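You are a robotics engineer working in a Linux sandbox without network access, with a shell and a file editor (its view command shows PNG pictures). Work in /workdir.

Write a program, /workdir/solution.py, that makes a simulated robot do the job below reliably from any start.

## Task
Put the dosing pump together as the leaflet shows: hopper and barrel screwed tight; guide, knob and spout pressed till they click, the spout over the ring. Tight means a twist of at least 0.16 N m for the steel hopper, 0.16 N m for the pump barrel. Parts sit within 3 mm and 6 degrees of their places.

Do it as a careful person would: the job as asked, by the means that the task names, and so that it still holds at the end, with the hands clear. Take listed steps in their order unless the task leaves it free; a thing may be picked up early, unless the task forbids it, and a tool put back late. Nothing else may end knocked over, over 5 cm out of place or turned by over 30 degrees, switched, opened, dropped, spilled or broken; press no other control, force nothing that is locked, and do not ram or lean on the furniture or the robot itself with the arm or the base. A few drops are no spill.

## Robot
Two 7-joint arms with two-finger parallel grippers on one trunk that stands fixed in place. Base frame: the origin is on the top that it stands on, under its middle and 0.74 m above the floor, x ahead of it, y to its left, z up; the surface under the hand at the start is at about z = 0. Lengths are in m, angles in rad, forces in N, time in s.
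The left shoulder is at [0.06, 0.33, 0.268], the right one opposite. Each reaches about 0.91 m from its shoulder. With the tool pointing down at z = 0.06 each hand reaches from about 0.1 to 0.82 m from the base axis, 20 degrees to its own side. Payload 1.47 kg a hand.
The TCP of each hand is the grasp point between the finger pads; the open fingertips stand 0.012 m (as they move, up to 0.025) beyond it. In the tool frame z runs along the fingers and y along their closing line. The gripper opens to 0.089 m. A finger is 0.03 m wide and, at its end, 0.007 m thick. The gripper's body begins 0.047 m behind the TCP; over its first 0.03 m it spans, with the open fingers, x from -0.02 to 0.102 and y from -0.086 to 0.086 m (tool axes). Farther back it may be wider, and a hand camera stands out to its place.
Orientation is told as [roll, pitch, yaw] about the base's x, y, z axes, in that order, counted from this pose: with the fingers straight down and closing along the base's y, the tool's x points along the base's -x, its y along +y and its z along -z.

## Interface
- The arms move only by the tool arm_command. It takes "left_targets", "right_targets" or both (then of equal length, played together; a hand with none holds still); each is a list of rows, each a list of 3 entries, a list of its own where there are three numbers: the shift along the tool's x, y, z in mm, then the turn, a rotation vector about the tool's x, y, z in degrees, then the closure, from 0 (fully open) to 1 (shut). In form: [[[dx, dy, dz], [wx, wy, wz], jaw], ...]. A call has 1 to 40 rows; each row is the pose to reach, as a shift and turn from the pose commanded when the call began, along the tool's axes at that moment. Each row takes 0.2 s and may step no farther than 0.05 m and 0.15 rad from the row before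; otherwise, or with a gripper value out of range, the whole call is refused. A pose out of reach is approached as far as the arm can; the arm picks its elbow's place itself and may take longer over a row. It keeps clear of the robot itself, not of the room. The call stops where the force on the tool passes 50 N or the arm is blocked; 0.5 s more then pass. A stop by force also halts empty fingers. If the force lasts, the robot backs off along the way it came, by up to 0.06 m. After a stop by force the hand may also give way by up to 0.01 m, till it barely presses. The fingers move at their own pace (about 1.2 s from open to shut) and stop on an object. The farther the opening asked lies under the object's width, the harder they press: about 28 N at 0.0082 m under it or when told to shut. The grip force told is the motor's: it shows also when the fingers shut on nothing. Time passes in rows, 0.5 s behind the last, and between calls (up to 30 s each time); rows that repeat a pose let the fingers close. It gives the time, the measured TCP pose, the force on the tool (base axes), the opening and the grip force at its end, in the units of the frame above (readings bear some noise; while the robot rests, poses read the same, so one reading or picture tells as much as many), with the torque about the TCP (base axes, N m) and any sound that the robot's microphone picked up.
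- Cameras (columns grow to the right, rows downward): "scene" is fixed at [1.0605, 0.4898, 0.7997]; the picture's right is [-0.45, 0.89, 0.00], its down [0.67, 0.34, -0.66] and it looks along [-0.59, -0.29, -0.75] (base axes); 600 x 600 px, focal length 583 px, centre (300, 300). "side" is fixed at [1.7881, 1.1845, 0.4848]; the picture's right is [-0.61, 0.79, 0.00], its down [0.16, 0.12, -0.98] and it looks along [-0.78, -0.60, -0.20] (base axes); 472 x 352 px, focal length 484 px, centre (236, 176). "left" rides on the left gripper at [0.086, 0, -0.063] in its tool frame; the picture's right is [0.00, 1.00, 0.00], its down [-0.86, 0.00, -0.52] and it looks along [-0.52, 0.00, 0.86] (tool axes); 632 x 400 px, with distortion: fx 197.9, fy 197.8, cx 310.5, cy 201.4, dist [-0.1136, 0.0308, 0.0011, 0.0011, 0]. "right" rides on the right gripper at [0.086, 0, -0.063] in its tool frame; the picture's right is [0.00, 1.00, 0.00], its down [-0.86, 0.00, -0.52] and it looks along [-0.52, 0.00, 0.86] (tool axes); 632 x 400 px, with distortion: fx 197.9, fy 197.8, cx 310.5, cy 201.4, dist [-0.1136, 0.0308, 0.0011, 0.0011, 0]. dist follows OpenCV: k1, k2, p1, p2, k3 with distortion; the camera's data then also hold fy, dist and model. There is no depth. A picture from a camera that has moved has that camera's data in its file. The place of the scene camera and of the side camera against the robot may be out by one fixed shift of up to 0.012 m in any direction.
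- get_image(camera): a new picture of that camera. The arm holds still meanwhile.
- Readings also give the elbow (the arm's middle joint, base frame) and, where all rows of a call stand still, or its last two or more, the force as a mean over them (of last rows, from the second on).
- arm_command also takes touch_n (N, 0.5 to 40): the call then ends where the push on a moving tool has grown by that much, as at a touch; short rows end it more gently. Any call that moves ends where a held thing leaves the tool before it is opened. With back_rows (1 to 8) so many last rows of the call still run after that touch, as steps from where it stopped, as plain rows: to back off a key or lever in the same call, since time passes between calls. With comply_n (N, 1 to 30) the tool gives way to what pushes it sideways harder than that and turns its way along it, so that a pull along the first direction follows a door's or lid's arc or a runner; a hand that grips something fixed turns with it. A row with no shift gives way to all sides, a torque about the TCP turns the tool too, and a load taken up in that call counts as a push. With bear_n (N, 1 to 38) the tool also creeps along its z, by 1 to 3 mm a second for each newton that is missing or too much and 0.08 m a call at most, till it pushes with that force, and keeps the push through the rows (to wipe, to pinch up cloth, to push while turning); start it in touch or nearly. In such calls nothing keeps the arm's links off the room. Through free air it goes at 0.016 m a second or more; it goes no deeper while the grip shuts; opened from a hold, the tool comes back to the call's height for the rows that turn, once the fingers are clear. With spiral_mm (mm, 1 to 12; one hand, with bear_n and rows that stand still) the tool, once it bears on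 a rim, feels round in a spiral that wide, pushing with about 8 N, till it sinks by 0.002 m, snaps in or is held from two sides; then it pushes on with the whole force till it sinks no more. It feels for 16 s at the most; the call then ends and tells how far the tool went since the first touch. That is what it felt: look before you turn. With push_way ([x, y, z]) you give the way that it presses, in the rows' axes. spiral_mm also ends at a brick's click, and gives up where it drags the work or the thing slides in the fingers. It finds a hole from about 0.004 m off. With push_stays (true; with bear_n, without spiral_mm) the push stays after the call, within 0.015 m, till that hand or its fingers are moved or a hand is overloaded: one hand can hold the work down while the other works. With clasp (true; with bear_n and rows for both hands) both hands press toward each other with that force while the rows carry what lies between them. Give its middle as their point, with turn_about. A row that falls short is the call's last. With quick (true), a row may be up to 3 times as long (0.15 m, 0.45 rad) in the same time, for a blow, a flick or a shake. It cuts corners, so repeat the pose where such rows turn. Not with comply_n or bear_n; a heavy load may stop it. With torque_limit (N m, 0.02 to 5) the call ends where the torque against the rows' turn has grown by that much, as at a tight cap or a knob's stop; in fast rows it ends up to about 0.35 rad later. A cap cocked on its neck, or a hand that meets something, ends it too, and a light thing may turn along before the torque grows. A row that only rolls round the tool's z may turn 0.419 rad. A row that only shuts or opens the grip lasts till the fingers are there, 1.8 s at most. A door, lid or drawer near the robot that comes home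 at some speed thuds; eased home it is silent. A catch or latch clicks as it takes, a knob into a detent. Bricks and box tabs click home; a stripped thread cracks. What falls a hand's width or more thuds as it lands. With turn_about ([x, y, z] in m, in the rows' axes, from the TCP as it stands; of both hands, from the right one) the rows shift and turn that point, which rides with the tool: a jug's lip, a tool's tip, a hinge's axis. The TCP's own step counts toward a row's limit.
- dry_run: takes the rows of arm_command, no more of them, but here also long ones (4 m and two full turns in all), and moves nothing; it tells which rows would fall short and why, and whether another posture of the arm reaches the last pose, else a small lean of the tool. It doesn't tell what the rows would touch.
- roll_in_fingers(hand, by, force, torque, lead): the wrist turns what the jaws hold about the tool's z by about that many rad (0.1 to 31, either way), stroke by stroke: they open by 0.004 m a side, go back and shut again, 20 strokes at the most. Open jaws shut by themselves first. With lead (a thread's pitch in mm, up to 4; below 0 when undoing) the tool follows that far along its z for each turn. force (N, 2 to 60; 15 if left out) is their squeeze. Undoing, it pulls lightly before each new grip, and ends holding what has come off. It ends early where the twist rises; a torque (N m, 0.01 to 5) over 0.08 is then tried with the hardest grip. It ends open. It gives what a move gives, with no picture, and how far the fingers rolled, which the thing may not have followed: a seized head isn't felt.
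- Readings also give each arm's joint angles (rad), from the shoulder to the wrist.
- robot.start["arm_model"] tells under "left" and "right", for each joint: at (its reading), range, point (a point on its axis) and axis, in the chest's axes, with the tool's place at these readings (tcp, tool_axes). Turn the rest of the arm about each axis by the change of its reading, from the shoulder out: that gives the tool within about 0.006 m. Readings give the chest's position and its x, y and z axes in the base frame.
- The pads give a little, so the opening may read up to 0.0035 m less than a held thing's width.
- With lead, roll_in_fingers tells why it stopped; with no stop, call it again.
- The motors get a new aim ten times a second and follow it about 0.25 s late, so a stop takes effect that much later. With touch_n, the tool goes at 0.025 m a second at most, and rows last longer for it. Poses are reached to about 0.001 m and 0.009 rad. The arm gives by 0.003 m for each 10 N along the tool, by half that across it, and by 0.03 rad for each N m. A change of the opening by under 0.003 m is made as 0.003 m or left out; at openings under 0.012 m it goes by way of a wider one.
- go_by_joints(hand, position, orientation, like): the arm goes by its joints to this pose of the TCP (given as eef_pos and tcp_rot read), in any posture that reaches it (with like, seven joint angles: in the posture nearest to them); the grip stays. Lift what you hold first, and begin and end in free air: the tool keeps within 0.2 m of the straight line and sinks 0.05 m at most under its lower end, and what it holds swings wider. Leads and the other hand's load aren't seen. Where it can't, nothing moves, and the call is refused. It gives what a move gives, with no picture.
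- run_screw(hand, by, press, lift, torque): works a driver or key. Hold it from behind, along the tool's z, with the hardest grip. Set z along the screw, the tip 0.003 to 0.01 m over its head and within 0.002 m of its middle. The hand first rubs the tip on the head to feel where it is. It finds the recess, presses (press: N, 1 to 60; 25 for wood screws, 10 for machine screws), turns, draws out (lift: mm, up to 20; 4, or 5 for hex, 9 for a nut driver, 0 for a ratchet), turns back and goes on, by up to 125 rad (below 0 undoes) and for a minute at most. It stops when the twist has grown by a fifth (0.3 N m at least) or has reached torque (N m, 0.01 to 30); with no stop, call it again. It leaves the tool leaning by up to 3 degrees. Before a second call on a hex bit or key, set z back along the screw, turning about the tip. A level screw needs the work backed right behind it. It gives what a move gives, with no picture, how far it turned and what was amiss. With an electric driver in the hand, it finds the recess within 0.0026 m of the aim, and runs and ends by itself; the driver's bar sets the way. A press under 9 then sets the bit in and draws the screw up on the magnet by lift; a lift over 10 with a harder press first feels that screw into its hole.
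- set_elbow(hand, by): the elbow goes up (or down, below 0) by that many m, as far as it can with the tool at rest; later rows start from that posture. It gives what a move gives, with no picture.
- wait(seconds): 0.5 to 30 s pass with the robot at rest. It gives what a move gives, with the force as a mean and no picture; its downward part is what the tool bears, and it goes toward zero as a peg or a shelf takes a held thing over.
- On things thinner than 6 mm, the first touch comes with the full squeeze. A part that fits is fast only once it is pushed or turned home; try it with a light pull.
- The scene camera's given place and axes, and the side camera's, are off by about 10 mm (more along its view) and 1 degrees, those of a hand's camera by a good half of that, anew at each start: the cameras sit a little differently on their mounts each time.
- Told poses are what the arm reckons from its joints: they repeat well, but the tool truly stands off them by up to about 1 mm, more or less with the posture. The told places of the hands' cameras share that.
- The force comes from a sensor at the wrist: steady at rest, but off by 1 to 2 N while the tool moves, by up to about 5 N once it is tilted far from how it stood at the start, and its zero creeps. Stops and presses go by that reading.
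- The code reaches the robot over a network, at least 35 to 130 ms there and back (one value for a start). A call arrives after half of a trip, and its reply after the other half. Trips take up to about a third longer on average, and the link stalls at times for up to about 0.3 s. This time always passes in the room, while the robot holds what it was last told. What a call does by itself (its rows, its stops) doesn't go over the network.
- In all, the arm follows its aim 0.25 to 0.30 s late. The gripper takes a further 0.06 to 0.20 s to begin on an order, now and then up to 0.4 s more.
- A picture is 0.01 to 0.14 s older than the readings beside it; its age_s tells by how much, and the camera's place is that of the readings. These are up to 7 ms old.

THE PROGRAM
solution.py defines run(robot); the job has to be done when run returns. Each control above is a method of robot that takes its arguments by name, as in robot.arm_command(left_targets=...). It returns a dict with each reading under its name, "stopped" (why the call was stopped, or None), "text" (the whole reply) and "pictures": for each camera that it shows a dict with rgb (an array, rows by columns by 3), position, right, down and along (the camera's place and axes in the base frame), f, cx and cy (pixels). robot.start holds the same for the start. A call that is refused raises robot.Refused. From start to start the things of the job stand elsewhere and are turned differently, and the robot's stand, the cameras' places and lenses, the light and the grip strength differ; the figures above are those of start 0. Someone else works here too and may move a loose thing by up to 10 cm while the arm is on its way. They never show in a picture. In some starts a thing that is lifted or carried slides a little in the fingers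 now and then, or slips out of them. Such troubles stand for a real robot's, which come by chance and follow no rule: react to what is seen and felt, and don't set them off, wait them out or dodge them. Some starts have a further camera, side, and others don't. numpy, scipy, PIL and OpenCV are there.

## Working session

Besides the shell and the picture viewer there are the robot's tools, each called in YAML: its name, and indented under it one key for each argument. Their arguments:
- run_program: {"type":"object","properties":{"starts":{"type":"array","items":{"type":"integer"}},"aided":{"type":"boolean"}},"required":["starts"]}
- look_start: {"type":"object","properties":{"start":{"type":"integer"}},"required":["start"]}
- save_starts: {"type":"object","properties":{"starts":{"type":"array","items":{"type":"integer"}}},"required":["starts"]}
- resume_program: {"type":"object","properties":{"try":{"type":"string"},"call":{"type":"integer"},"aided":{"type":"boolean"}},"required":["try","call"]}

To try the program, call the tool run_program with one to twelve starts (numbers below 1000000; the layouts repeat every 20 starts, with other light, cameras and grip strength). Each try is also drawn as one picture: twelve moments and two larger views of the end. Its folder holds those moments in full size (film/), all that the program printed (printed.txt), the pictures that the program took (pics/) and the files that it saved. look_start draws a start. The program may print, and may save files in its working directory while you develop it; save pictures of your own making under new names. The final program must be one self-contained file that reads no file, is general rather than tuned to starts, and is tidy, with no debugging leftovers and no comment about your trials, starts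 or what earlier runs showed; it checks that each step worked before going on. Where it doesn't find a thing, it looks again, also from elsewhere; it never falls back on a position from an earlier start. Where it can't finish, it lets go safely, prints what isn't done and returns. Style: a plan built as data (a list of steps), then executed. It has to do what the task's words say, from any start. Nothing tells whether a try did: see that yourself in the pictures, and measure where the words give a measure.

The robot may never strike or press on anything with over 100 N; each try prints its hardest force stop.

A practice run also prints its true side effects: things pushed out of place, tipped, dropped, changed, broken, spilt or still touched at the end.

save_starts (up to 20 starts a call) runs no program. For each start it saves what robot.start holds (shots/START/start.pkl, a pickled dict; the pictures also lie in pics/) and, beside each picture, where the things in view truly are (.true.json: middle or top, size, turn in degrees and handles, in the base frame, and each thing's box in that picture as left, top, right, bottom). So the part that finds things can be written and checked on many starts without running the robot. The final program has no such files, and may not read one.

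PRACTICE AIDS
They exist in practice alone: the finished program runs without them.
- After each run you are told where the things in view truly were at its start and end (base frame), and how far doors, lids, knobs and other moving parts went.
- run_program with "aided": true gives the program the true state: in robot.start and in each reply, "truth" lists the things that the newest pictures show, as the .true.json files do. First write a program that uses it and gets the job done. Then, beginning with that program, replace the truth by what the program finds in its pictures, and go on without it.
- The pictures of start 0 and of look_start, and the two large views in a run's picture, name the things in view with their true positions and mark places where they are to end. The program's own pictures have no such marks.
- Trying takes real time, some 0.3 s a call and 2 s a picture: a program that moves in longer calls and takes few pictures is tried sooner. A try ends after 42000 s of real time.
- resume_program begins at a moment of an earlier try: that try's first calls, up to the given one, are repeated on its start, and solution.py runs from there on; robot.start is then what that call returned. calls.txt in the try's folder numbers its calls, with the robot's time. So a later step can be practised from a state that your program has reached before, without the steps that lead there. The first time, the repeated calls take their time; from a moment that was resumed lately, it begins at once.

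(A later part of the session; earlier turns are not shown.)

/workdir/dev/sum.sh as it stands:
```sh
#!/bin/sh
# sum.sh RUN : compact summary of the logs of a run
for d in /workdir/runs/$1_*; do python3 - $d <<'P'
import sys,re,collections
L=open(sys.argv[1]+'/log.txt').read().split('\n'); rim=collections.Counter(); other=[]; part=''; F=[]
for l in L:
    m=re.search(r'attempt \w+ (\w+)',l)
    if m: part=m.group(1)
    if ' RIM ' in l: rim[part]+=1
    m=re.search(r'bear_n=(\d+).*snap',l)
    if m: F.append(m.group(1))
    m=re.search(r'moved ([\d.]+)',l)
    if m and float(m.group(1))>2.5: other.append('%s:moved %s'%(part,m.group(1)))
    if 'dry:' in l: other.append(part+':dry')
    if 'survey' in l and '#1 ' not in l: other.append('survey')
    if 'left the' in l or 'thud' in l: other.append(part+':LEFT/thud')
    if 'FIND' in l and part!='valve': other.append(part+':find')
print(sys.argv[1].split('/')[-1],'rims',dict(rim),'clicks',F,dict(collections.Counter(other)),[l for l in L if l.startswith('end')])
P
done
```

run_program:
  starts: [2,3,7,14,6,15]
  aided: true

```text
start 2: the program ran to its end; ended at 647 s after 365 calls; force stops 0; side effects: none; picture: runs/027_start2/film.png
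truly, at the start (base frame, m): dosing pump base middle [0.506, 0.285, 0.045], turned 144.0 degrees; inlet valve middle [0.712, 0.292, 0.018], turned -178.0 degrees; pump piston middle [0.325, 0.17, 0.056], turned 180.0 degrees; hopper lid middle [0.793, 0.28, 0.018], turned -178.0 degrees; steel hopper middle [0.792, 0.175, 0.053], turned -178.0 degrees; pump barrel middle [0.245, 0.17, 0.042], turned 180.0 degrees; rod guide middle [0.327, 0.235, 0.012], turned 180.0 degrees; piston knob middle [0.327, 0.302, 0.016], turned 180.0 degrees; filling spout middle [0.25, 0.298, 0.052], turned 180.0 degrees; dosing pump leaflet middle [0.414, -0.06, 0.133], turned 174.0 degrees; washed pump tray middle [0.285, 0.23, 0.02], turned 180.0 degrees
truly, at the end (base frame, m): dosing pump base middle [0.506, 0.285, 0.045], turned 145.0 degrees; inlet valve middle [0.545, 0.233, 0.092], turned 164.0 degrees; pump piston middle [0.488, 0.273, 0.13], turned -5.0 degrees; hopper lid middle [0.545, 0.232, 0.183], turned 175.0 degrees; steel hopper middle [0.545, 0.232, 0.127], turned -169.0 degrees; pump barrel middle [0.488, 0.273, 0.116], turned 14.0 degrees; rod guide middle [0.488, 0.273, 0.152], turned 18.0 degrees; piston knob middle [0.488, 0.273, 0.186], turned -70.0 degrees; filling spout middle [0.454, 0.325, 0.091], turned 145.0 degrees; washed pump tray middle [0.285, 0.23, 0.02], turned -180.0 degrees; dosing pump leaflet middle [0.414, -0.06, 0.133], turned 174.0 degrees

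start 3: the program ran to its end; ended at 647 s after 355 calls; force stops 0; side effects: none; picture: runs/027_start3/film.png
truly, at the start (base frame, m): dosing pump base middle [0.539, 0.261, 0.045], turned 80.0 degrees; inlet valve middle [0.732, 0.305, 0.018], turned 168.0 degrees; pump piston middle [0.325, 0.17, 0.056], turned 180.0 degrees; hopper lid middle [0.807, 0.274, 0.018], turned 168.0 degrees; steel hopper middle [0.78, 0.172, 0.053], turned 168.0 degrees; pump barrel middle [0.245, 0.17, 0.042], turned 180.0 degrees; rod guide middle [0.327, 0.235, 0.012], turned 180.0 degrees; piston knob middle [0.327, 0.302, 0.016], turned 180.0 degrees; filling spout middle [0.25, 0.298, 0.052], turned -180.0 degrees; washed pump tray middle [0.285, 0.23, 0.02], turned 180.0 degrees; dosing pump leaflet middle [0.616, -0.08, 0.133], turned 170.0 degrees
truly, at the end (base frame, m): dosing pump base middle [0.538, 0.261, 0.045], turned 80.0 degrees; inlet valve middle [0.508, 0.204, 0.092], turned 154.0 degrees; pump piston middle [0.52, 0.272, 0.13], turned -68.0 degrees; hopper lid middle [0.508, 0.203, 0.183], turned 156.0 degrees; steel hopper middle [0.508, 0.203, 0.127], turned 173.0 degrees; pump barrel middle [0.52, 0.272, 0.116], turned -49.0 degrees; rod guide middle [0.52, 0.272, 0.152], turned -45.0 degrees; piston knob middle [0.52, 0.272, 0.186], turned -92.0 degrees; filling spout middle [0.552, 0.325, 0.091], turned 80.0 degrees; washed pump tray middle [0.285, 0.23, 0.02], turned -180.0 degrees; washed hopper tray middle [0.762, 0.232, 0.006], turned 168.0 degrees

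start 7: the program ran to its end; ended at 700 s after 413 calls; force stops 0; side effects: none; picture: runs/027_start7/film.png
truly, at the start (base frame, m): dosing pump base middle [0.561, 0.207, 0.045], turned 116.0 degrees; inlet valve middle [0.744, 0.318, 0.018], turned 174.0 degrees; pump piston middle [0.332, 0.168, 0.056], turned 179.0 degrees; hopper lid middle [0.823, 0.295, 0.018], turned 174.0 degrees; steel hopper middle [0.807, 0.191, 0.053], turned 174.0 degrees; pump barrel middle [0.252, 0.169, 0.042], turned 179.0 degrees; rod guide middle [0.335, 0.233, 0.012], turned 179.0 degrees; piston knob middle [0.335, 0.3, 0.016], turned 179.0 degrees; filling spout middle [0.258, 0.297, 0.052], turned 179.0 degrees; dosing pump leaflet middle [0.4, -0.063, 0.133], turned 173.0 degrees; washed pump tray middle [0.293, 0.228, 0.02], turned 179.0 degrees
truly, at the end (base frame, m): dosing pump base middle [0.561, 0.207, 0.045], turned 116.0 degrees; inlet valve middle [0.57, 0.142, 0.092], turned 154.0 degrees; pump piston middle [0.54, 0.205, 0.13], turned -33.0 degrees; hopper lid middle [0.57, 0.142, 0.183], turned 156.0 degrees; steel hopper middle [0.57, 0.142, 0.127], turned 174.0 degrees; pump barrel middle [0.539, 0.205, 0.116], turned -16.0 degrees; rod guide middle [0.539, 0.205, 0.152], turned -9.0 degrees; piston knob middle [0.54, 0.205, 0.186], turned -57.0 degrees; filling spout middle [0.534, 0.268, 0.091], turned 117.0 degrees; washed pump tray middle [0.292, 0.229, 0.02], turned 179.0 degrees; dosing pump leaflet middle [0.4, -0.063, 0.133], turned 173.0 degrees; washed hopper tray middle [0.783, 0.249, 0.006], turned 174.0 degrees

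start 14: the program ran to its end; ended at 656 s after 375 calls; force stops 0; side effects: none; picture: runs/027_start14/film.png
truly, at the start (base frame, m): dosing pump base middle [0.517, 0.195, 0.045], turned -59.0 degrees; inlet valve middle [0.7, 0.322, 0.018], turned -173.0 degrees; pump piston middle [0.329, 0.164, 0.056], turned -175.0 degrees; hopper lid middle [0.781, 0.316, 0.018], turned -173.0 degrees; steel hopper middle [0.789, 0.211, 0.053], turned -173.0 degrees; pump barrel middle [0.25, 0.158, 0.042], turned -175.0 degrees; rod guide middle [0.326, 0.229, 0.012], turned -175.0 degrees; piston knob middle [0.321, 0.296, 0.016], turned -175.0 degrees; filling spout middle [0.244, 0.286, 0.052], turned -175.0 degrees; dosing pump leaflet middle [0.456, -0.073, 0.133], turned -178.0 degrees; washed pump tray middle [0.285, 0.221, 0.02], turned -175.0 degrees
truly, at the end (base frame, m): dosing pump base middle [0.517, 0.195, 0.045], turned -60.0 degrees; inlet valve middle [0.504, 0.258, 0.092], turned -179.0 degrees; pump piston middle [0.539, 0.198, 0.13], turned 156.0 degrees; hopper lid middle [0.504, 0.258, 0.183], turned 179.0 degrees; steel hopper middle [0.503, 0.258, 0.127], turned -162.0 degrees; pump barrel middle [0.539, 0.198, 0.116], turned 174.0 degrees; rod guide middle [0.539, 0.198, 0.152], turned 168.0 degrees; piston knob middle [0.539, 0.198, 0.186], turned 133.0 degrees; filling spout middle [0.548, 0.137, 0.091], turned -60.0 degrees; dosing pump leaflet middle [0.456, -0.073, 0.133], turned -178.0 degrees; washed pump tray middle [0.285, 0.221, 0.02], turned -176.0 degrees; washed hopper tray middle [0.753, 0.263, 0.006], turned -173.0 degrees

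start 6: the program ran to its end; ended at 638 s after 379 calls; force stops 0; side effects: none; picture: runs/027_start6/film.png
truly, at the start (base frame, m): dosing pump base middle [0.561, 0.224, 0.045], turned -102.0 degrees; inlet valve middle [0.694, 0.313, 0.018], turned -179.0 degrees; pump piston middle [0.334, 0.162, 0.056], turned -172.0 degrees; hopper lid middle [0.774, 0.3, 0.018], turned -179.0 degrees; steel hopper middle [0.771, 0.195, 0.053], turned -179.0 degrees; pump barrel middle [0.254, 0.151, 0.042], turned -172.0 degrees; rod guide middle [0.326, 0.227, 0.012], turned -172.0 degrees; piston knob middle [0.317, 0.293, 0.016], turned -172.0 degrees; filling spout middle [0.241, 0.278, 0.052], turned -172.0 degrees; dosing pump leaflet middle [0.464, -0.112, 0.133], turned -176.0 degrees; washed pump tray middle [0.286, 0.216, 0.02], turned -172.0 degrees
truly, at the end (base frame, m): dosing pump base middle [0.561, 0.224, 0.045], turned -102.0 degrees; inlet valve middle [0.594, 0.28, 0.092], turned 178.0 degrees; pump piston middle [0.58, 0.212, 0.13], turned 118.0 degrees; hopper lid middle [0.594, 0.28, 0.183], turned 179.0 degrees; steel hopper middle [0.594, 0.28, 0.127], turned -163.0 degrees; pump barrel middle [0.579, 0.212, 0.116], turned 138.0 degrees; rod guide middle [0.579, 0.212, 0.152], turned 130.0 degrees; piston knob middle [0.58, 0.212, 0.186], turned 94.0 degrees; filling spout middle [0.544, 0.16, 0.091], turned -103.0 degrees; dosing pump leaflet middle [0.464, -0.112, 0.133], turned -176.0 degrees; washed pump tray middle [0.285, 0.216, 0.02], turned -172.0 degrees; washed hopper tray middle [0.74, 0.249, 0.006], turned -179.0 degrees

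start 15: the program ran to its end; ended at 635 s after 364 calls; force stops 0; side effects: none; picture: runs/027_start15/film.png
truly, at the start (base frame, m): dosing pump base middle [0.495, 0.245, 0.045], turned 55.0 degrees; inlet valve middle [0.74, 0.298, 0.018], turned -173.0 degrees; pump piston middle [0.325, 0.17, 0.056], turned 180.0 degrees; hopper lid middle [0.821, 0.293, 0.018], turned -173.0 degrees; steel hopper middle [0.829, 0.188, 0.053], turned -173.0 degrees; pump barrel middle [0.245, 0.17, 0.042], turned 180.0 degrees; rod guide middle [0.327, 0.235, 0.012], turned 180.0 degrees; piston knob middle [0.327, 0.302, 0.016], turned 180.0 degrees; filling spout middle [0.25, 0.298, 0.052], turned -180.0 degrees; dosing pump leaflet middle [0.46, -0.045, 0.133], turned -170.0 degrees; washed pump tray middle [0.285, 0.23, 0.02], turned 180.0 degrees
truly, at the end (base frame, m): dosing pump base middle [0.495, 0.246, 0.045], turned 55.0 degrees; inlet valve middle [0.443, 0.207, 0.092], turned 172.0 degrees; pump piston middle [0.484, 0.264, 0.13], turned -96.0 degrees; hopper lid middle [0.443, 0.207, 0.183], turned 174.0 degrees; steel hopper middle [0.443, 0.207, 0.127], turned -176.0 degrees; pump barrel middle [0.483, 0.264, 0.116], turned -75.0 degrees; rod guide middle [0.483, 0.264, 0.152], turned -76.0 degrees; piston knob middle [0.484, 0.264, 0.186], turned -117.0 degrees; filling spout middle [0.535, 0.298, 0.091], turned 54.0 degrees; washed pump tray middle [0.285, 0.23, 0.02], turned -180.0 degrees; dosing pump leaflet middle [0.46, -0.045, 0.133], turned -170.0 degrees; washed hopper tray middle [0.793, 0.239, 0.006], turned -173.0 degrees
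```

```bash
cd /workdir; dev/sum.sh 027
```

```text
027_start14 rims {'lid': 1, 'piston': 1, 'guide': 1} clicks ['25', '31', '18'] {'hopper:find': 1} ['end calls 375 t 655.6 cpu 90']
027_start15 rims {'lid': 1, 'guide': 1, 'knob': 1} clicks ['18', '18', '25'] {'hopper:find': 1, 'piston:find': 1} ['end calls 364 t 634.9 cpu 91']
027_start2 rims {'hopper': 1} clicks ['18', '31', '18'] {'valve:moved 64.4': 1, 'valve:moved 8.2': 1, 'hopper:find': 1, 'piston:find': 1} ['end calls 365 t 646.8 cpu 89']
027_start3 rims {'spout': 1} clicks ['31', '31', '18'] {'hopper:find': 1, 'barrel:find': 1, 'piston:find': 1, 'guide:find': 1} ['end calls 355 t 647.0 cpu 97']
027_start6 rims {'guide': 5} clicks ['25', '31', '18'] {} ['end calls 379 t 638.0 cpu 87']
027_start7 rims {'barrel': 3, 'knob': 1, 'spout': 4} clicks ['31', '31', '18'] {'hopper:find': 1, 'piston:find': 1, 'spout:moved 3.0': 1, 'spout:moved 2.7': 1} ['end calls 413 t 700.2 cpu 89']
```

```bash
cd /workdir; cp -r src dev/src_027; grep -h weight runs/027*/log.txt | awk '{printf "%s ", $2} NR%8==0{print ""}'; grep -hE "RIM|DOWN" runs/027*/log.txt | grep -A1 RIM | grep -v "^--" | cut -c5-140; sed -n '/attempt filling/,$p' runs/027_start7/log.txt | grep -vE "RIM|touch_=3" | cut -c1-170
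```

```text
0.40 2.20 0.30 1.30 0.30 0.20 0.30 0.80 
0.20 1.90 0.20 1.30 0.10 0.20 0.40 0.50 
0.50 1.70 0.20 1.50 0.50 0.70 0.20 1.10 
0.50 1.60 0.10 0.80 0.70 0.20 0.30 0.80 
-0.10 2.60 0.20 1.30 -0.20 0.90 0.50 0.80 
0.10 1.90 0.60 1.20 0.40 -0.20 0.10 0.60 
RIM hopper lid [504.3, 258.5, 173.2] seat [504.0, 258.2, 169.5] TRUE [504.0, 259.0] y179.0 t0 z[173.0, 201.0]
DOWN hopper lid [504.3, 257.7, 169.4] seat [504.2, 258.1, 169.5] TRUE [504.0, 258.0] y179.0 t0 z[169.0, 198.0]
RIM pump piston [539.8, 198.1, 151.6] seat [540.2, 198.2, 78.0] TRUE [539.0, 198.0] y155.0 t0 z[150.0, 254.0]
DOWN pump piston [539.7, 197.7, 79.2] seat [540.1, 198.0, 78.0] TRUE [539.0, 198.0] y155.0 t0 z[78.0, 182.0]
RIM rod guide [539.9, 198.3, 152.7] seat [539.8, 198.0, 146.0] TRUE [539.0, 199.0] y168.0 t0 z[152.0, 168.0]
DOWN rod guide [539.3, 197.8, 145.8] seat [539.4, 198.0, 146.0] TRUE [539.0, 198.0] y168.0 t0 z[146.0, 161.0]
RIM hopper lid [442.9, 207.1, 174.0] seat [443.1, 207.2, 169.5] TRUE [442.0, 207.0] y173.0 t1 z[172.0, 201.0]
DOWN hopper lid [443.5, 207.1, 170.5] seat [443.3, 207.3, 169.5] TRUE [443.0, 207.0] y174.0 t0 z[169.0, 198.0]
RIM rod guide [484.8, 264.3, 152.3] seat [483.8, 264.3, 146.0] TRUE [485.0, 264.0] y-75.0 t1 z[152.0, 168.0]
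DOWN rod guide [483.4, 263.8, 145.6] seat [483.0, 263.4, 146.0] TRUE [484.0, 264.0] y-75.0 t1 z[146.0, 162.0]
RIM piston knob [484.0, 263.9, 180.4] seat [483.6, 264.1, 175.0] TRUE [484.0, 264.0] y-116.0 t0 z[179.0, 203.0]
DOWN piston knob [483.4, 264.1, 175.2] seat [483.7, 264.1, 175.0] TRUE [483.0, 264.0] y-116.0 t0 z[175.0, 199.0]
RIM steel hopper [545.6, 233.4, 88.8] seat [545.2, 233.0, 84.0] TRUE [546.0, 233.0] y-176.0 t1 z[89.0, 187.0]
DOWN steel hopper [544.4, 232.9, 84.3] seat [545.2, 233.1, 84.0] TRUE [545.0, 232.0] y-177.0 t0 z[84.0, 182.0]
RIM filling spout [530.1, 328.0, 76.9] seat [529.3, 327.6, 65.0] TRUE [554.0, 323.0] y80.0 t1 z[77.0, 132.0]
DOWN filling spout [528.3, 329.9, 64.3] seat [528.1, 329.1, 65.0] TRUE [553.0, 325.0] y80.0 t1 z[65.0, 120.0]
RIM rod guide [579.2, 211.4, 152.0] seat [579.3, 211.4, 146.0] TRUE [579.0, 211.0] y130.0 t0 z[152.0, 167.0]
RIM rod guide [579.6, 211.7, 152.4] seat [579.4, 211.8, 146.0] TRUE [580.0, 212.0] y130.0 t0 z[152.0, 167.0]
RIM rod guide [578.9, 211.3, 152.0] seat [579.4, 211.8, 146.0] TRUE [579.0, 211.0] y130.0 t0 z[152.0, 167.0]
RIM rod guide [579.7, 212.4, 152.5] seat [579.4, 211.8, 146.0] TRUE [580.0, 212.0] y130.0 t0 z[152.0, 168.0]
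RIM rod guide [579.9, 211.6, 152.6] seat [579.4, 211.8, 146.0] TRUE [580.0, 212.0] y130.0 t0 z[152.0, 168.0]
DOWN rod guide [578.5, 211.6, 145.7] seat [579.2, 211.9, 146.0] TRUE [579.0, 212.0] y130.0 t0 z[146.0, 161.0]
RIM pump barrel [538.0, 203.4, 88.4] seat [537.4, 204.5, 84.0] TRUE [538.0, 204.0] y-23.0 t1 z[90.0, 166.0]
RIM pump barrel [537.7, 204.3, 89.7] seat [537.9, 204.7, 84.0] TRUE [537.0, 205.0] y-23.0 t1 z[90.0, 166.0]
RIM pump barrel [537.2, 205.0, 89.6] seat [537.9, 204.7, 84.0] TRUE [537.0, 206.0] y-23.0 t1 z[90.0, 166.0]
DOWN pump barrel [538.8, 205.1, 83.9] seat [537.9, 204.7, 84.0] TRUE [539.0, 205.0] y-23.0 t0 z[84.0, 159.0]
RIM piston knob [537.5, 204.5, 179.9] seat [537.8, 204.8, 175.0] TRUE [538.0, 206.0] y-57.0 t1 z[180.0, 204.0]
DOWN piston knob [538.8, 204.8, 175.3] seat [538.3, 204.8, 175.0] TRUE [539.0, 206.0] y-57.0 t1 z[175.0, 200.0]
RIM filling spout [513.2, 256.2, 77.0] seat [512.7, 256.2, 65.0] TRUE [534.0, 264.0] y115.0 t1 z[77.0, 132.0]
RIM filling spout [513.4, 258.9, 75.7] seat [513.5, 258.3, 65.0] TRUE [535.0, 267.0] y115.0 t1 z[76.0, 131.0]
RIM filling spout [514.6, 259.0, 76.0] seat [513.5, 258.3, 65.0] TRUE [536.0, 267.0] y115.0 t1 z[76.0, 132.0]
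RIM filling spout [513.1, 258.5, 76.3] seat [513.5, 258.3, 65.0] TRUE [534.0, 266.0] y115.0 t1 z[77.0, 132.0]
DOWN filling spout [513.3, 259.1, 64.1] seat [513.5, 258.3, 65.0] TRUE [534.0, 267.0] y115.0 t1 z[65.0, 120.0]
#347 attempt filling spout
    grip tilt 0.54 1.2707963267948965 swivel 1.59
     follow 1 [256.0, 273.6, 24.5] y-179.9 share 0.44
    spot filling spout pic 51 moved 2.2 TRUE [258.0, 297.0] y179.0 t1 z[24.0, 80.0]
     follow 1 [256.5, 273.7, 24.5] y179.2 share 0.51
     follow 2 [256.3, 273.7, 24.5] y179.7 share 0.45
    spot filling spout pic 52 moved 0.7 TRUE [258.0, 297.0] y179.0 t1 z[24.0, 80.0]
#352 take 
   #358 t620 touch_=6 p [253.1, 262.9, 70.1] rot [0.0, 0.55, -1.87] F [0.2, 0.0, 0.0] Tz 0.03 w40.0   
    weight 0.60 TRUE [258.0, 297.0] y179.0 t2 z[55.0, 110.0]
#360 carry 
     follow 1 [559.5, 205.6, 0.0] y116.0 share 0.58
    spot pump base pic 53 moved 1.0 TRUE [561.0, 207.0] y116.0 t0 z[0.0, 90.0]
     follow 1 [560.6, 208.1, 0.0] y116.1 share 0.57
     follow 2 [559.6, 205.6, 0.0] y115.9 share 0.37
    spot pump base pic 54 moved 0.2 TRUE [561.0, 207.0] y116.0 t0 z[0.0, 90.0]
#367 lower 
     follow 1 [560.6, 208.0, 0.0] y116.2 share 0.52
    spot pump base pic 55 moved 3.0 TRUE [561.0, 207.0] y116.0 t0 z[0.0, 90.0]
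    DOWN filling spout [513.3, 259.1, 64.1] seat [513.5, 258.3, 65.0] TRUE [534.0, 267.0] y115.0 t1 z[65.0, 120.0]
#392 press 
#392 inspect 
     follow 1 [559.6, 205.7, 0.0] y116.0 share 0.58
    spot pump base pic 56 moved 2.7 TRUE [561.0, 207.0] y116.0 t0 z[0.0, 90.0]
     swing -0.1 share 0.47 TRUE [535.0, 267.0] y115.0 t1 z[64.0, 120.0]
   #404 t688 touch_=4 p [500.5, 250.7, 125.9] rot [0.0, 0.58, -2.69] F [-0.6, 0.2, 0.3] Tz 0.04 w6.4  w 3 (left hand): the force on the too 
   #405 t690 bear_n=10 comply=2 p [501.7, 250.9, 124.5] rot [0.01, 0.6, -2.68] F [-0.5, 1.6, 9.1] Tz 0.04 w6.4   
   #406 t691 bear_n=18 comply=2 p [499.7, 251.6, 122.3] rot [-0.0, 0.63, -2.69] F [-5.1, 0.9, 16.7] Tz 0.16 w6.4   ['heard: snap']
   #407 t692 touch_=2 p [499.2, 251.8, 122.4] rot [0.0, 0.63, -2.68] F [1.7, -1.1, -0.2] Tz 0.07 w6.4  w 2 (left hand): the force on the too 
#410 inspect 
     follow 1 [559.7, 205.5, 0.0] y116.1 share 0.59
    spot pump base pic 57 moved 0.3 TRUE [561.0, 207.0] y116.0 t0 z[0.0, 90.0]
     swing 1.8 share 0.53 TRUE [534.0, 268.0] y117.0 t0 z[64.0, 118.0]
PRINT filling spout: done
#412 withdraw 
end calls 413 t 700.2 cpu 89
```

```bash
cd /workdir; ls; wc -l src/*; cat build.sh; cat dev/sum.sh; ls runs | tail -5
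```

```text
build.sh
dev
pics
runs
shots
solution.py
src
start0
view
  156 src/a_head.py
  323 src/b_sight.py
   73 src/b_zeyes.py
  206 src/c_arm.py
  468 src/d_task.py
   70 src/z_dev.py
 1296 total
#!/bin/sh
# build.sh [final | N (index of the step to resume at)]
cd /workdir; cat src/a_head.py src/b_sight.py src/c_arm.py src/b_zeyes.py src/d_task.py > solution.py
[ "$1" = final ] || { cat src/z_dev.py >> solution.py; echo "RESUME_AT=${1:-0}" >> solution.py; }
cd /tmp && python3 -c "import sys; sys.path.insert(0,'/workdir'); sys.dont_write_bytecode=True; import solution"
#!/bin/sh
# sum.sh RUN : compact summary of the logs of a run
for d in /workdir/runs/$1_*; do python3 - $d <<'P'
import sys,re,collections
L=open(sys.argv[1]+'/log.txt').read().split('\n'); rim=collections.Counter(); other=[]; part=''; F=[]
for l in L:
    m=re.search(r'attempt \w+ (\w+)',l)
    if m: part=m.group(1)
    if ' RIM ' in l: rim[part]+=1
    m=re.search(r'bear_n=(\d+).*snap',l)
    if m: F.append(m.group(1))
    m=re.search(r'moved ([\d.]+)',l)
    if m and float(m.group(1))>2.5: other.append('%s:moved %s'%(part,m.group(1)))
    if 'dry:' in l: other.append(part+':dry')
    if 'survey' in l and '#1 ' not in l: other.append('survey')
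    if 'left the' in l or 'thud' in l: other.append(part+':LEFT/thud')
    if 'FIND' in l and part!='valve': other.append(part+':find')
print(sys.argv[1].split('/')[-1],'rims',dict(rim),'clicks',F,dict(collections.Counter(other)),[l for l in L if l.startswith('end')])
P
done
027_start15
027_start2
027_start3
027_start6
027_start7
```

```bash
cd /workdir; cat src/a_head.py src/c_arm.py
```

```text
"""Assembles the dosing pump with the left hand, guided by that hand's camera."""
from copy import copy
from dataclasses import dataclass, replace
from operator import itemgetter

import cv2
import numpy as np
from scipy.optimize import least_squares
from scipy.spatial.transform import Rotation

PI = np.pi
UP = np.array([0.0, 0.0, 1.0])

# The robot. Lengths are in m, angles in rad, forces in N.
SHOULDER = np.array([0.06, 0.33, 0.268])
TOOL_DOWN = np.diag([-1.0, 1.0, -1.0])
FULL_OPENING = 0.089
FINGER_REACH = 0.025  # how far the fingertips may stand beyond the TCP
CAMERA_PLACE = np.array([0.086, 0.0, -0.063])
RIGHT_HAND_REST = (0.33, -0.40, 0.45)

# Seeing.
MOUNT_SPREAD = np.array([0.004, 0.004, 0.008, 0.012, 0.012, 0.012])  # how far the camera may sit off its told place
SIGHT = 0.42                         # the distance up to which the camera shows a part well
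GLIMPSED, SEEN, SURE = 0.2, 0.32, 0.42  # shares of an outline that have to lie on edges of the picture
WORK_AREA = (0.12, 0.04, 0.92, 0.46)  # least x and y, greatest x and y
VIEWPOINTS = [  # x, y, z, swivel of the wrist, tilt
    (0.40, 0.30, 0.27, 2.0, 0.3), (0.30, 0.22, 0.22, 0.6, 0.2), (0.44, 0.22, 0.22, 0.0, 0.3),
    (0.66, 0.27, 0.20, 0.0, 0.4), (0.66, 0.22, 0.20, -1.2, 0.3), (0.54, 0.22, 0.20, -2.6, 0.0),
    (0.52, 0.20, 0.20, -1.4, 0.0), (0.55, 0.22, 0.20, 0.0, 0.0), (0.50, 0.24, 0.20, 1.4, 0.0)]

# The pump. Seats are given in the frame of its base plate.
PUMP = "pump base"
HOPPER_SEAT = (-0.062, 0.020)
BARREL_SEAT = (0.008, 0.020)
SPOUT_SEAT = (0.066, 0.020)
TRAY_FLOOR, SPOUT_HOLDER = 0.004, 0.0245  # heights at which the parts stand at first
OVER_LOOSE_PARTS, OVER_THE_PUMP = 0.125, 0.225
RELEASE = 0.010  # how far the fingers open to come off a part
THREAD_PITCH = 0.003
TIGHT = 0.22  # N m, with a margin over the 0.16 asked for
ATTEMPTS = 5
# Where to feel for the way into a seat, along the pads and across them: a honeycomb, the likeliest cells first.
FEELERS = sorted(((0.0009 * (i + j % 2 / 2), 0.0008 * j) for i in range(-5, 6) for j in range(-3, 4)),
                 key=lambda cell: np.hypot(0.6 * cell[0], cell[1]))[:36]


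@dataclass(frozen=True)
class Grip:
    """A way to put the fingers on a part."""
    width: float          # between the fingers
    opening: float        # of the fingers on their way in
    pad: float            # height over the part's foot at which the pads meet it
    depth: float = 0.0    # distance of that point from the fingertips
    tilt: float = 0.0     # of the hand
    facing: float = None  # the hand's yaw against a part that isn't round

    def pose(self, place, yaw):
        """The hand's pose on a part at a place, at or near a yaw."""
        if self.facing is not None:
            yaw += wrap(place.yaw + self.facing - yaw)
        corner = 0.013 * abs(np.sin(self.tilt)) if self.pad < 0.07 else 0.0  # keeps a tilted fingertip off a flange
        pad = np.array([0, 0, fingertip(self.width) - self.depth])
        return Pose.putting(pad, place.foot + (self.pad + corner) * UP, yaw, self.tilt)

    def from_above(self):
        return [replace(self, tilt=tilt) for tilt in (0.0, 0.25, 0.4, 0.55)]

    def from_behind(self, tilts, skews=(0.0,)):
        """With the hand leaning away from the spout's tube, its camera on either side."""
        return [replace(self, tilt=side * tilt, facing=side * PI / 2 - skew)
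                for side in (1, -1) for tilt in tilts for skew in skews]


@dataclass(frozen=True)
class Step:
    """One panel of the leaflet: a part, where it goes, how to hold it and how it is fixed."""
    part: str
    seat: tuple
    entry: float           # height of the part's foot where it first meets its seat
    loose: float           # ... where it comes to rest
    home: float            # ... once it is fixed
    grips: list            # to carry it by
    screwed: bool = False
    presses: list = ()     # the grips that press it till it clicks
    slack: float = 0.0     # allowance for a slide in the fingers, where the camera can't measure that

    @property
    def width(self):
        return self.grips[0].width

    @property
    def is_round(self):
        return self.grips[0].facing is None


PLAN = [
    Step("inlet valve", HOPPER_SEAT, 0.090, 0.078, 0.078, Grip(0.013, 0.035, 0.0215, 0.0065).from_above(), slack=0.005),
    Step("steel hopper", HOPPER_SEAT, 0.106, 0.084, 0.078, Grip(0.059, 0.089, 0.080, 0.012).from_above(), screwed=True),
    Step("hopper lid", HOPPER_SEAT, 0.176, 0.1695, 0.1695, Grip(0.018, 0.044, 0.0185, 0.006).from_above()),
    Step("pump barrel", BARREL_SEAT, 0.090, 0.084, 0.078, Grip(0.0316, 0.055, 0.067, 0.009).from_above(), screwed=True),
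    Step("pump piston", BARREL_SEAT, 0.153, 0.078, 0.078, Grip(0.010, 0.035, 0.094, 0.010).from_above(), slack=0.008),
    Step("rod guide", BARREL_SEAT, 0.182, 0.146, 0.145, Grip(0.039, 0.060, 0.008, 0.006).from_above(),
         presses=[Grip(0.017, 0.017, 0.021)]),
    Step("piston knob", BARREL_SEAT, 0.182, 0.175, 0.174, Grip(0.030, 0.052, 0.018, 0.007).from_above(),
         presses=[Grip(0.0, 0.0, 0.030)]),
    Step("filling spout", SPOUT_SEAT, 0.078, 0.065, 0.064,
         Grip(0.019, 0.040, 0.0202, 0.003).from_behind((0.46, 0.54, 0.62, 0.7), (0.0, 0.15, 0.3)),
         presses=Grip(0.0064, 0.016, 0.0340).from_behind((0.52, 0.58)), slack=0.003),
]


class Trouble(Exception):
    """A move or a check went wrong; the step may be tried again."""


def wrap(angle):
    return (angle + PI) % (2 * PI) - PI


def turn(*vector):
    return Rotation.from_rotvec(vector).as_matrix()


def level(angle):
    return np.array([np.cos(angle), np.sin(angle), 0.0])


def at_height(point, z):
    return np.array([point[0], point[1], z])


@dataclass(frozen=True)
class Place:
    """Where a thing is: the middle of its foot, and its axes."""
    foot: np.ndarray
    axes: np.ndarray

    @property
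    def yaw(self):
        return np.arctan2(self.axes[1, 0], self.axes[0, 0])

    def world(self, points):
        return self.foot + points @ self.axes.T

    def local(self, points):
        return (points - self.foot) @ self.axes

    def moved(self, x=0.0, y=0.0, yaw=0.0, z=0.0, roll=0.0, pitch=0.0):
        return Place(self.foot + [x, y, z], turn(roll, pitch, yaw) @ self.axes)


def standing(foot, yaw=0.0):
    return Place(np.array(foot, float), turn(0, 0, yaw))


def azimuth(point):
    return np.arctan2(point[1] - SHOULDER[1], point[0] - SHOULDER[0])


def easy_yaw(point):
    """The yaw at which the wrist is in the middle of its range, the camera facing outward."""
    return azimuth(point) - PI


def fingertip(width):
    """How far the fingertips stand beyond the TCP at this opening."""
    return np.sqrt(0.055 ** 2 - (width / 2 - 0.009) ** 2) - 0.030


@dataclass(frozen=True)
class Pose:
    """A pose of the TCP. A tilt leans the wrist away from the camera's side."""
    place: np.ndarray
    yaw: float
    tilt: float

    @property
    def axes(self):
        return turn(0, 0, self.yaw) @ turn(0, self.tilt, 0) @ TOOL_DOWN

    @staticmethod
    def putting(tool_point, target, yaw, tilt):
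        """The pose that brings a point of the tool frame to the target."""
        return Pose(target - Pose(target, yaw, tilt).axes @ tool_point, yaw, tilt)

    def shifted(self, shift):
        return Pose(self.place + shift, self.yaw, self.tilt)

    def way_to(self, goal, stride, swing):
        count = int(max(1, np.ceil(np.linalg.norm(goal.place - self.place) / stride),
                        np.ceil(np.hypot(goal.yaw - self.yaw, goal.tilt - self.tilt) / swing)))
        return [Pose(self.place + (goal.place - self.place) * s, self.yaw + (goal.yaw - self.yaw) * s,
                     self.tilt + (goal.tilt - self.tilt) * s) for s in np.arange(1, count + 1) / count]

    @property
    def leeway(self):
        """How far the pose lies within the arm's reach."""
        along = self.axes[:, 2]
        to_shoulder = SHOULDER - (self.place - 0.247 * along)
        depth = to_shoulder @ along
        span = np.hypot(depth, np.linalg.norm(to_shoulder - depth * along) - 0.076)
        return min(span - 0.16, 0.646 - span, PI + 0.1 - abs(self.yaw - easy_yaw(self.place)))

    def raised(self, z):
        """The highest pose straight above, up to a height, that the arm reaches."""
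        rises = np.arange(z - self.place[2], 0.0, -0.005)
        return next((pose for pose in (self.shifted(rise * UP) for rise in rises) if pose.leeway > 0.002), self)

    def drawn_in(self):
        """The nearest pose on the level line through the shoulder that the arm reaches with ease."""
        outward = level(azimuth(self.place))
        shifts = sorted(np.arange(-0.2, 0.15, 0.005), key=abs)
        return next((pose for pose in (self.shifted(s * outward) for s in shifts) if pose.leeway > 0.017), self)

    def outline(self, opening):
        """Points on the outside of the gripper and its camera."""
        tip, half = fingertip(opening), opening / 2
        corners = [(0.015, half + 0.007, tip), (0.015, half + 0.012, tip - 0.030), (0.016, half + 0.030, tip - 0.048),
                   (0.016, half + 0.038, tip - 0.060), (0.025, 0.060, -0.075), (0.040, 0.050, -0.110)]
        points = [(sx * x, sy * y, z) for x, y, z in corners for sx in (-1, 0, 1) for sy in (-1, 1)]
        points += [(x, y, -0.047) for x in (0.065, 0.085, 0.105) for y in (-0.024, 0.0, 0.024)]
        return self.place + np.array(points) @ self.axes.T


class Arm:
    """Drives one arm by absolute poses and keeps its latest readings."""

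    def __init__(self, robot, side, reading):
        self.robot, self.side, self.reading = robot, side, reading
        self.jaw = self.jaw_for(self.width)
        self.snapped = False  # set when a catch is heard
        self.aim = Pose(self.place, self.read("joint angles")[6] + easy_yaw(self.place) if side == "left" else 0.0, 0.0)
        self.resume()

    def read(self, name):
        return np.array(self.reading[f"{self.side}_{name}"])

    @property
    def place(self):
        return self.read("eef_pos")

    @property
    def axes(self):
        return Rotation.from_euler("xyz", self.read("tcp_rot")).as_matrix() @ TOOL_DOWN

    @property
    def force(self):
        return self.read("contact_force")

    @property
    def twist(self):
        return float(self.read("wrist_torque")[2])

    @property
    def width(self):
        return float(self.read("grip_width"))

    @property
    def is_gripping(self):
        return self.jaw == 1

    @staticmethod
    def jaw_for(opening):
        return float(np.clip(1 - opening / FULL_OPENING, 0, 1))

    def resume(self):
        """Takes the measured pose for the commanded one."""
        _, tilt, yaw = self.read("tcp_rot")
        self.aim = Pose(self.place, self.aim.yaw + wrap(yaw - self.aim.yaw), tilt)
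        self.aim_axes = self.axes

    def rows(self, poses):
        into_tool, rows, last = self.aim_axes.T, [], np.zeros(3)
        for pose in poses:
            short = Rotation.from_matrix(into_tool @ pose.axes).as_rotvec(degrees=True)
            long = short * (1 - 360 / max(np.linalg.norm(short), 1e-9))
            last = long if np.linalg.norm(long - last) < np.linalg.norm(short - last) - 90 else short
            rows.append([(1000 * into_tool @ (pose.place - self.aim.place)).tolist(), last.tolist(), self.jaw])
        return rows

    def command(self, rows, **options):
        try:
            self.reading = self.robot.arm_command(**{f"{self.side}_targets": rows}, **options)
        except self.robot.Refused as refusal:
            raise Trouble(f"a move was refused ({refusal})") from refusal
        self.snapped |= "snap" in self.reading["text"].partition("heard:")[2]

    def picture(self):
        return self.robot.get_image(camera=self.side)["pictures"][self.side]

    def fingers(self):
        """The corners of the fingers' links."""
        tip, half = fingertip(self.width), self.width / 2
        links = ([(half, tip), (half + 0.007, tip), (half + 0.012, tip - 0.03), (half, tip - 0.035)],
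                 [(half, tip - 0.03), (half + 0.013, tip - 0.025), (half + 0.038, tip - 0.04),
                  (half + 0.045, tip - 0.06), (0.07, -0.05), (half, -0.05)],
                 [(0, -0.04), (0.09, -0.04), (0, -0.06), (0.09, -0.06)])
        return [self.place + np.array([(x, side * y, z) for y, z in link for x in (-0.015, 0.015)]) @ self.axes.T
                for link in links for side in (-1, 1)]

    def way(self, goals, stride, swing):
        poses = [self.aim]
        for goal in goals:
            poses += poses[-1].way_to(goal, stride, swing)
        return poses[1:]

    def go(self, *goals, stride=0.04, swing=0.13, dwell=0, **options):
        """Moves through the goals; tells whether it got to the last one."""
        poses = self.way(goals, stride, swing)
        poses += poses[-1:] * dwell
        while poses:
            batch, poses = poses[:22], poses[22:]
            self.command(self.rows(batch), **options)
            self.aim, self.aim_axes = batch[-1], batch[-1].axes
            off = np.linalg.norm(self.place - self.aim.place) + 0.1 * np.linalg.norm(self.axes - self.aim_axes)
            if self.reading["stopped"] or off > 0.012:
                self.resume()
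                return False
        return True

    def must_go(self, *goals, **options):
        if not self.go(*goals, **options):
            raise Trouble(f"the arm stopped short ({self.reading['stopped'] or 'out of reach'})")

    def can_go(self, *goals):
        try:
            reply = self.robot.dry_run(**{f"{self.side}_targets": self.rows(self.way(goals, 0.5, 1.0))})
        except self.robot.Refused:
            return False
        return "every row is in reach" in reply["text"]

    def bring(self, tool_point, target, yaw, tilt, within=0.0005):
        """Sets a point of the tool frame on the target, correcting by the readings."""
        goal = Pose.putting(tool_point, target, yaw, tilt)
        self.must_go(goal, dwell=1)
        for _ in range(4):
            miss = target - (self.place + self.axes @ tool_point)
            if np.linalg.norm(miss * [1, 1, 0.5]) < within and np.linalg.norm(self.axes - goal.axes) < 0.012:
                break
            self.resume()
            self.must_go(goal, dwell=1)

    def set_opening(self, opening):
        self.jaw = self.jaw_for(opening)
        self.command([[[0, 0, 0], [0, 0, 0], self.jaw]])

    def push_down(self, force):
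        self.command([[[0, 0, 0], [0, 0, 0], self.jaw]] * 6, bear_n=force, comply_n=2, push_way=(self.axes.T @ -UP).tolist())
        self.resume()

    def push_on(self, **options):
        """Aims 6 mm deeper than the arm does now."""
        self.command([[(self.axes.T @ UP * -depth).tolist(), [0, 0, 0], self.jaw] for depth in (2, 4, 6)], **options)
        self.resume()

    def relax(self):
        """Ends a push: after a stop by touch the arm holds the pose that it is in."""
        if not self.reading["stopped"]:
            self.push_on(touch_n=2)
```

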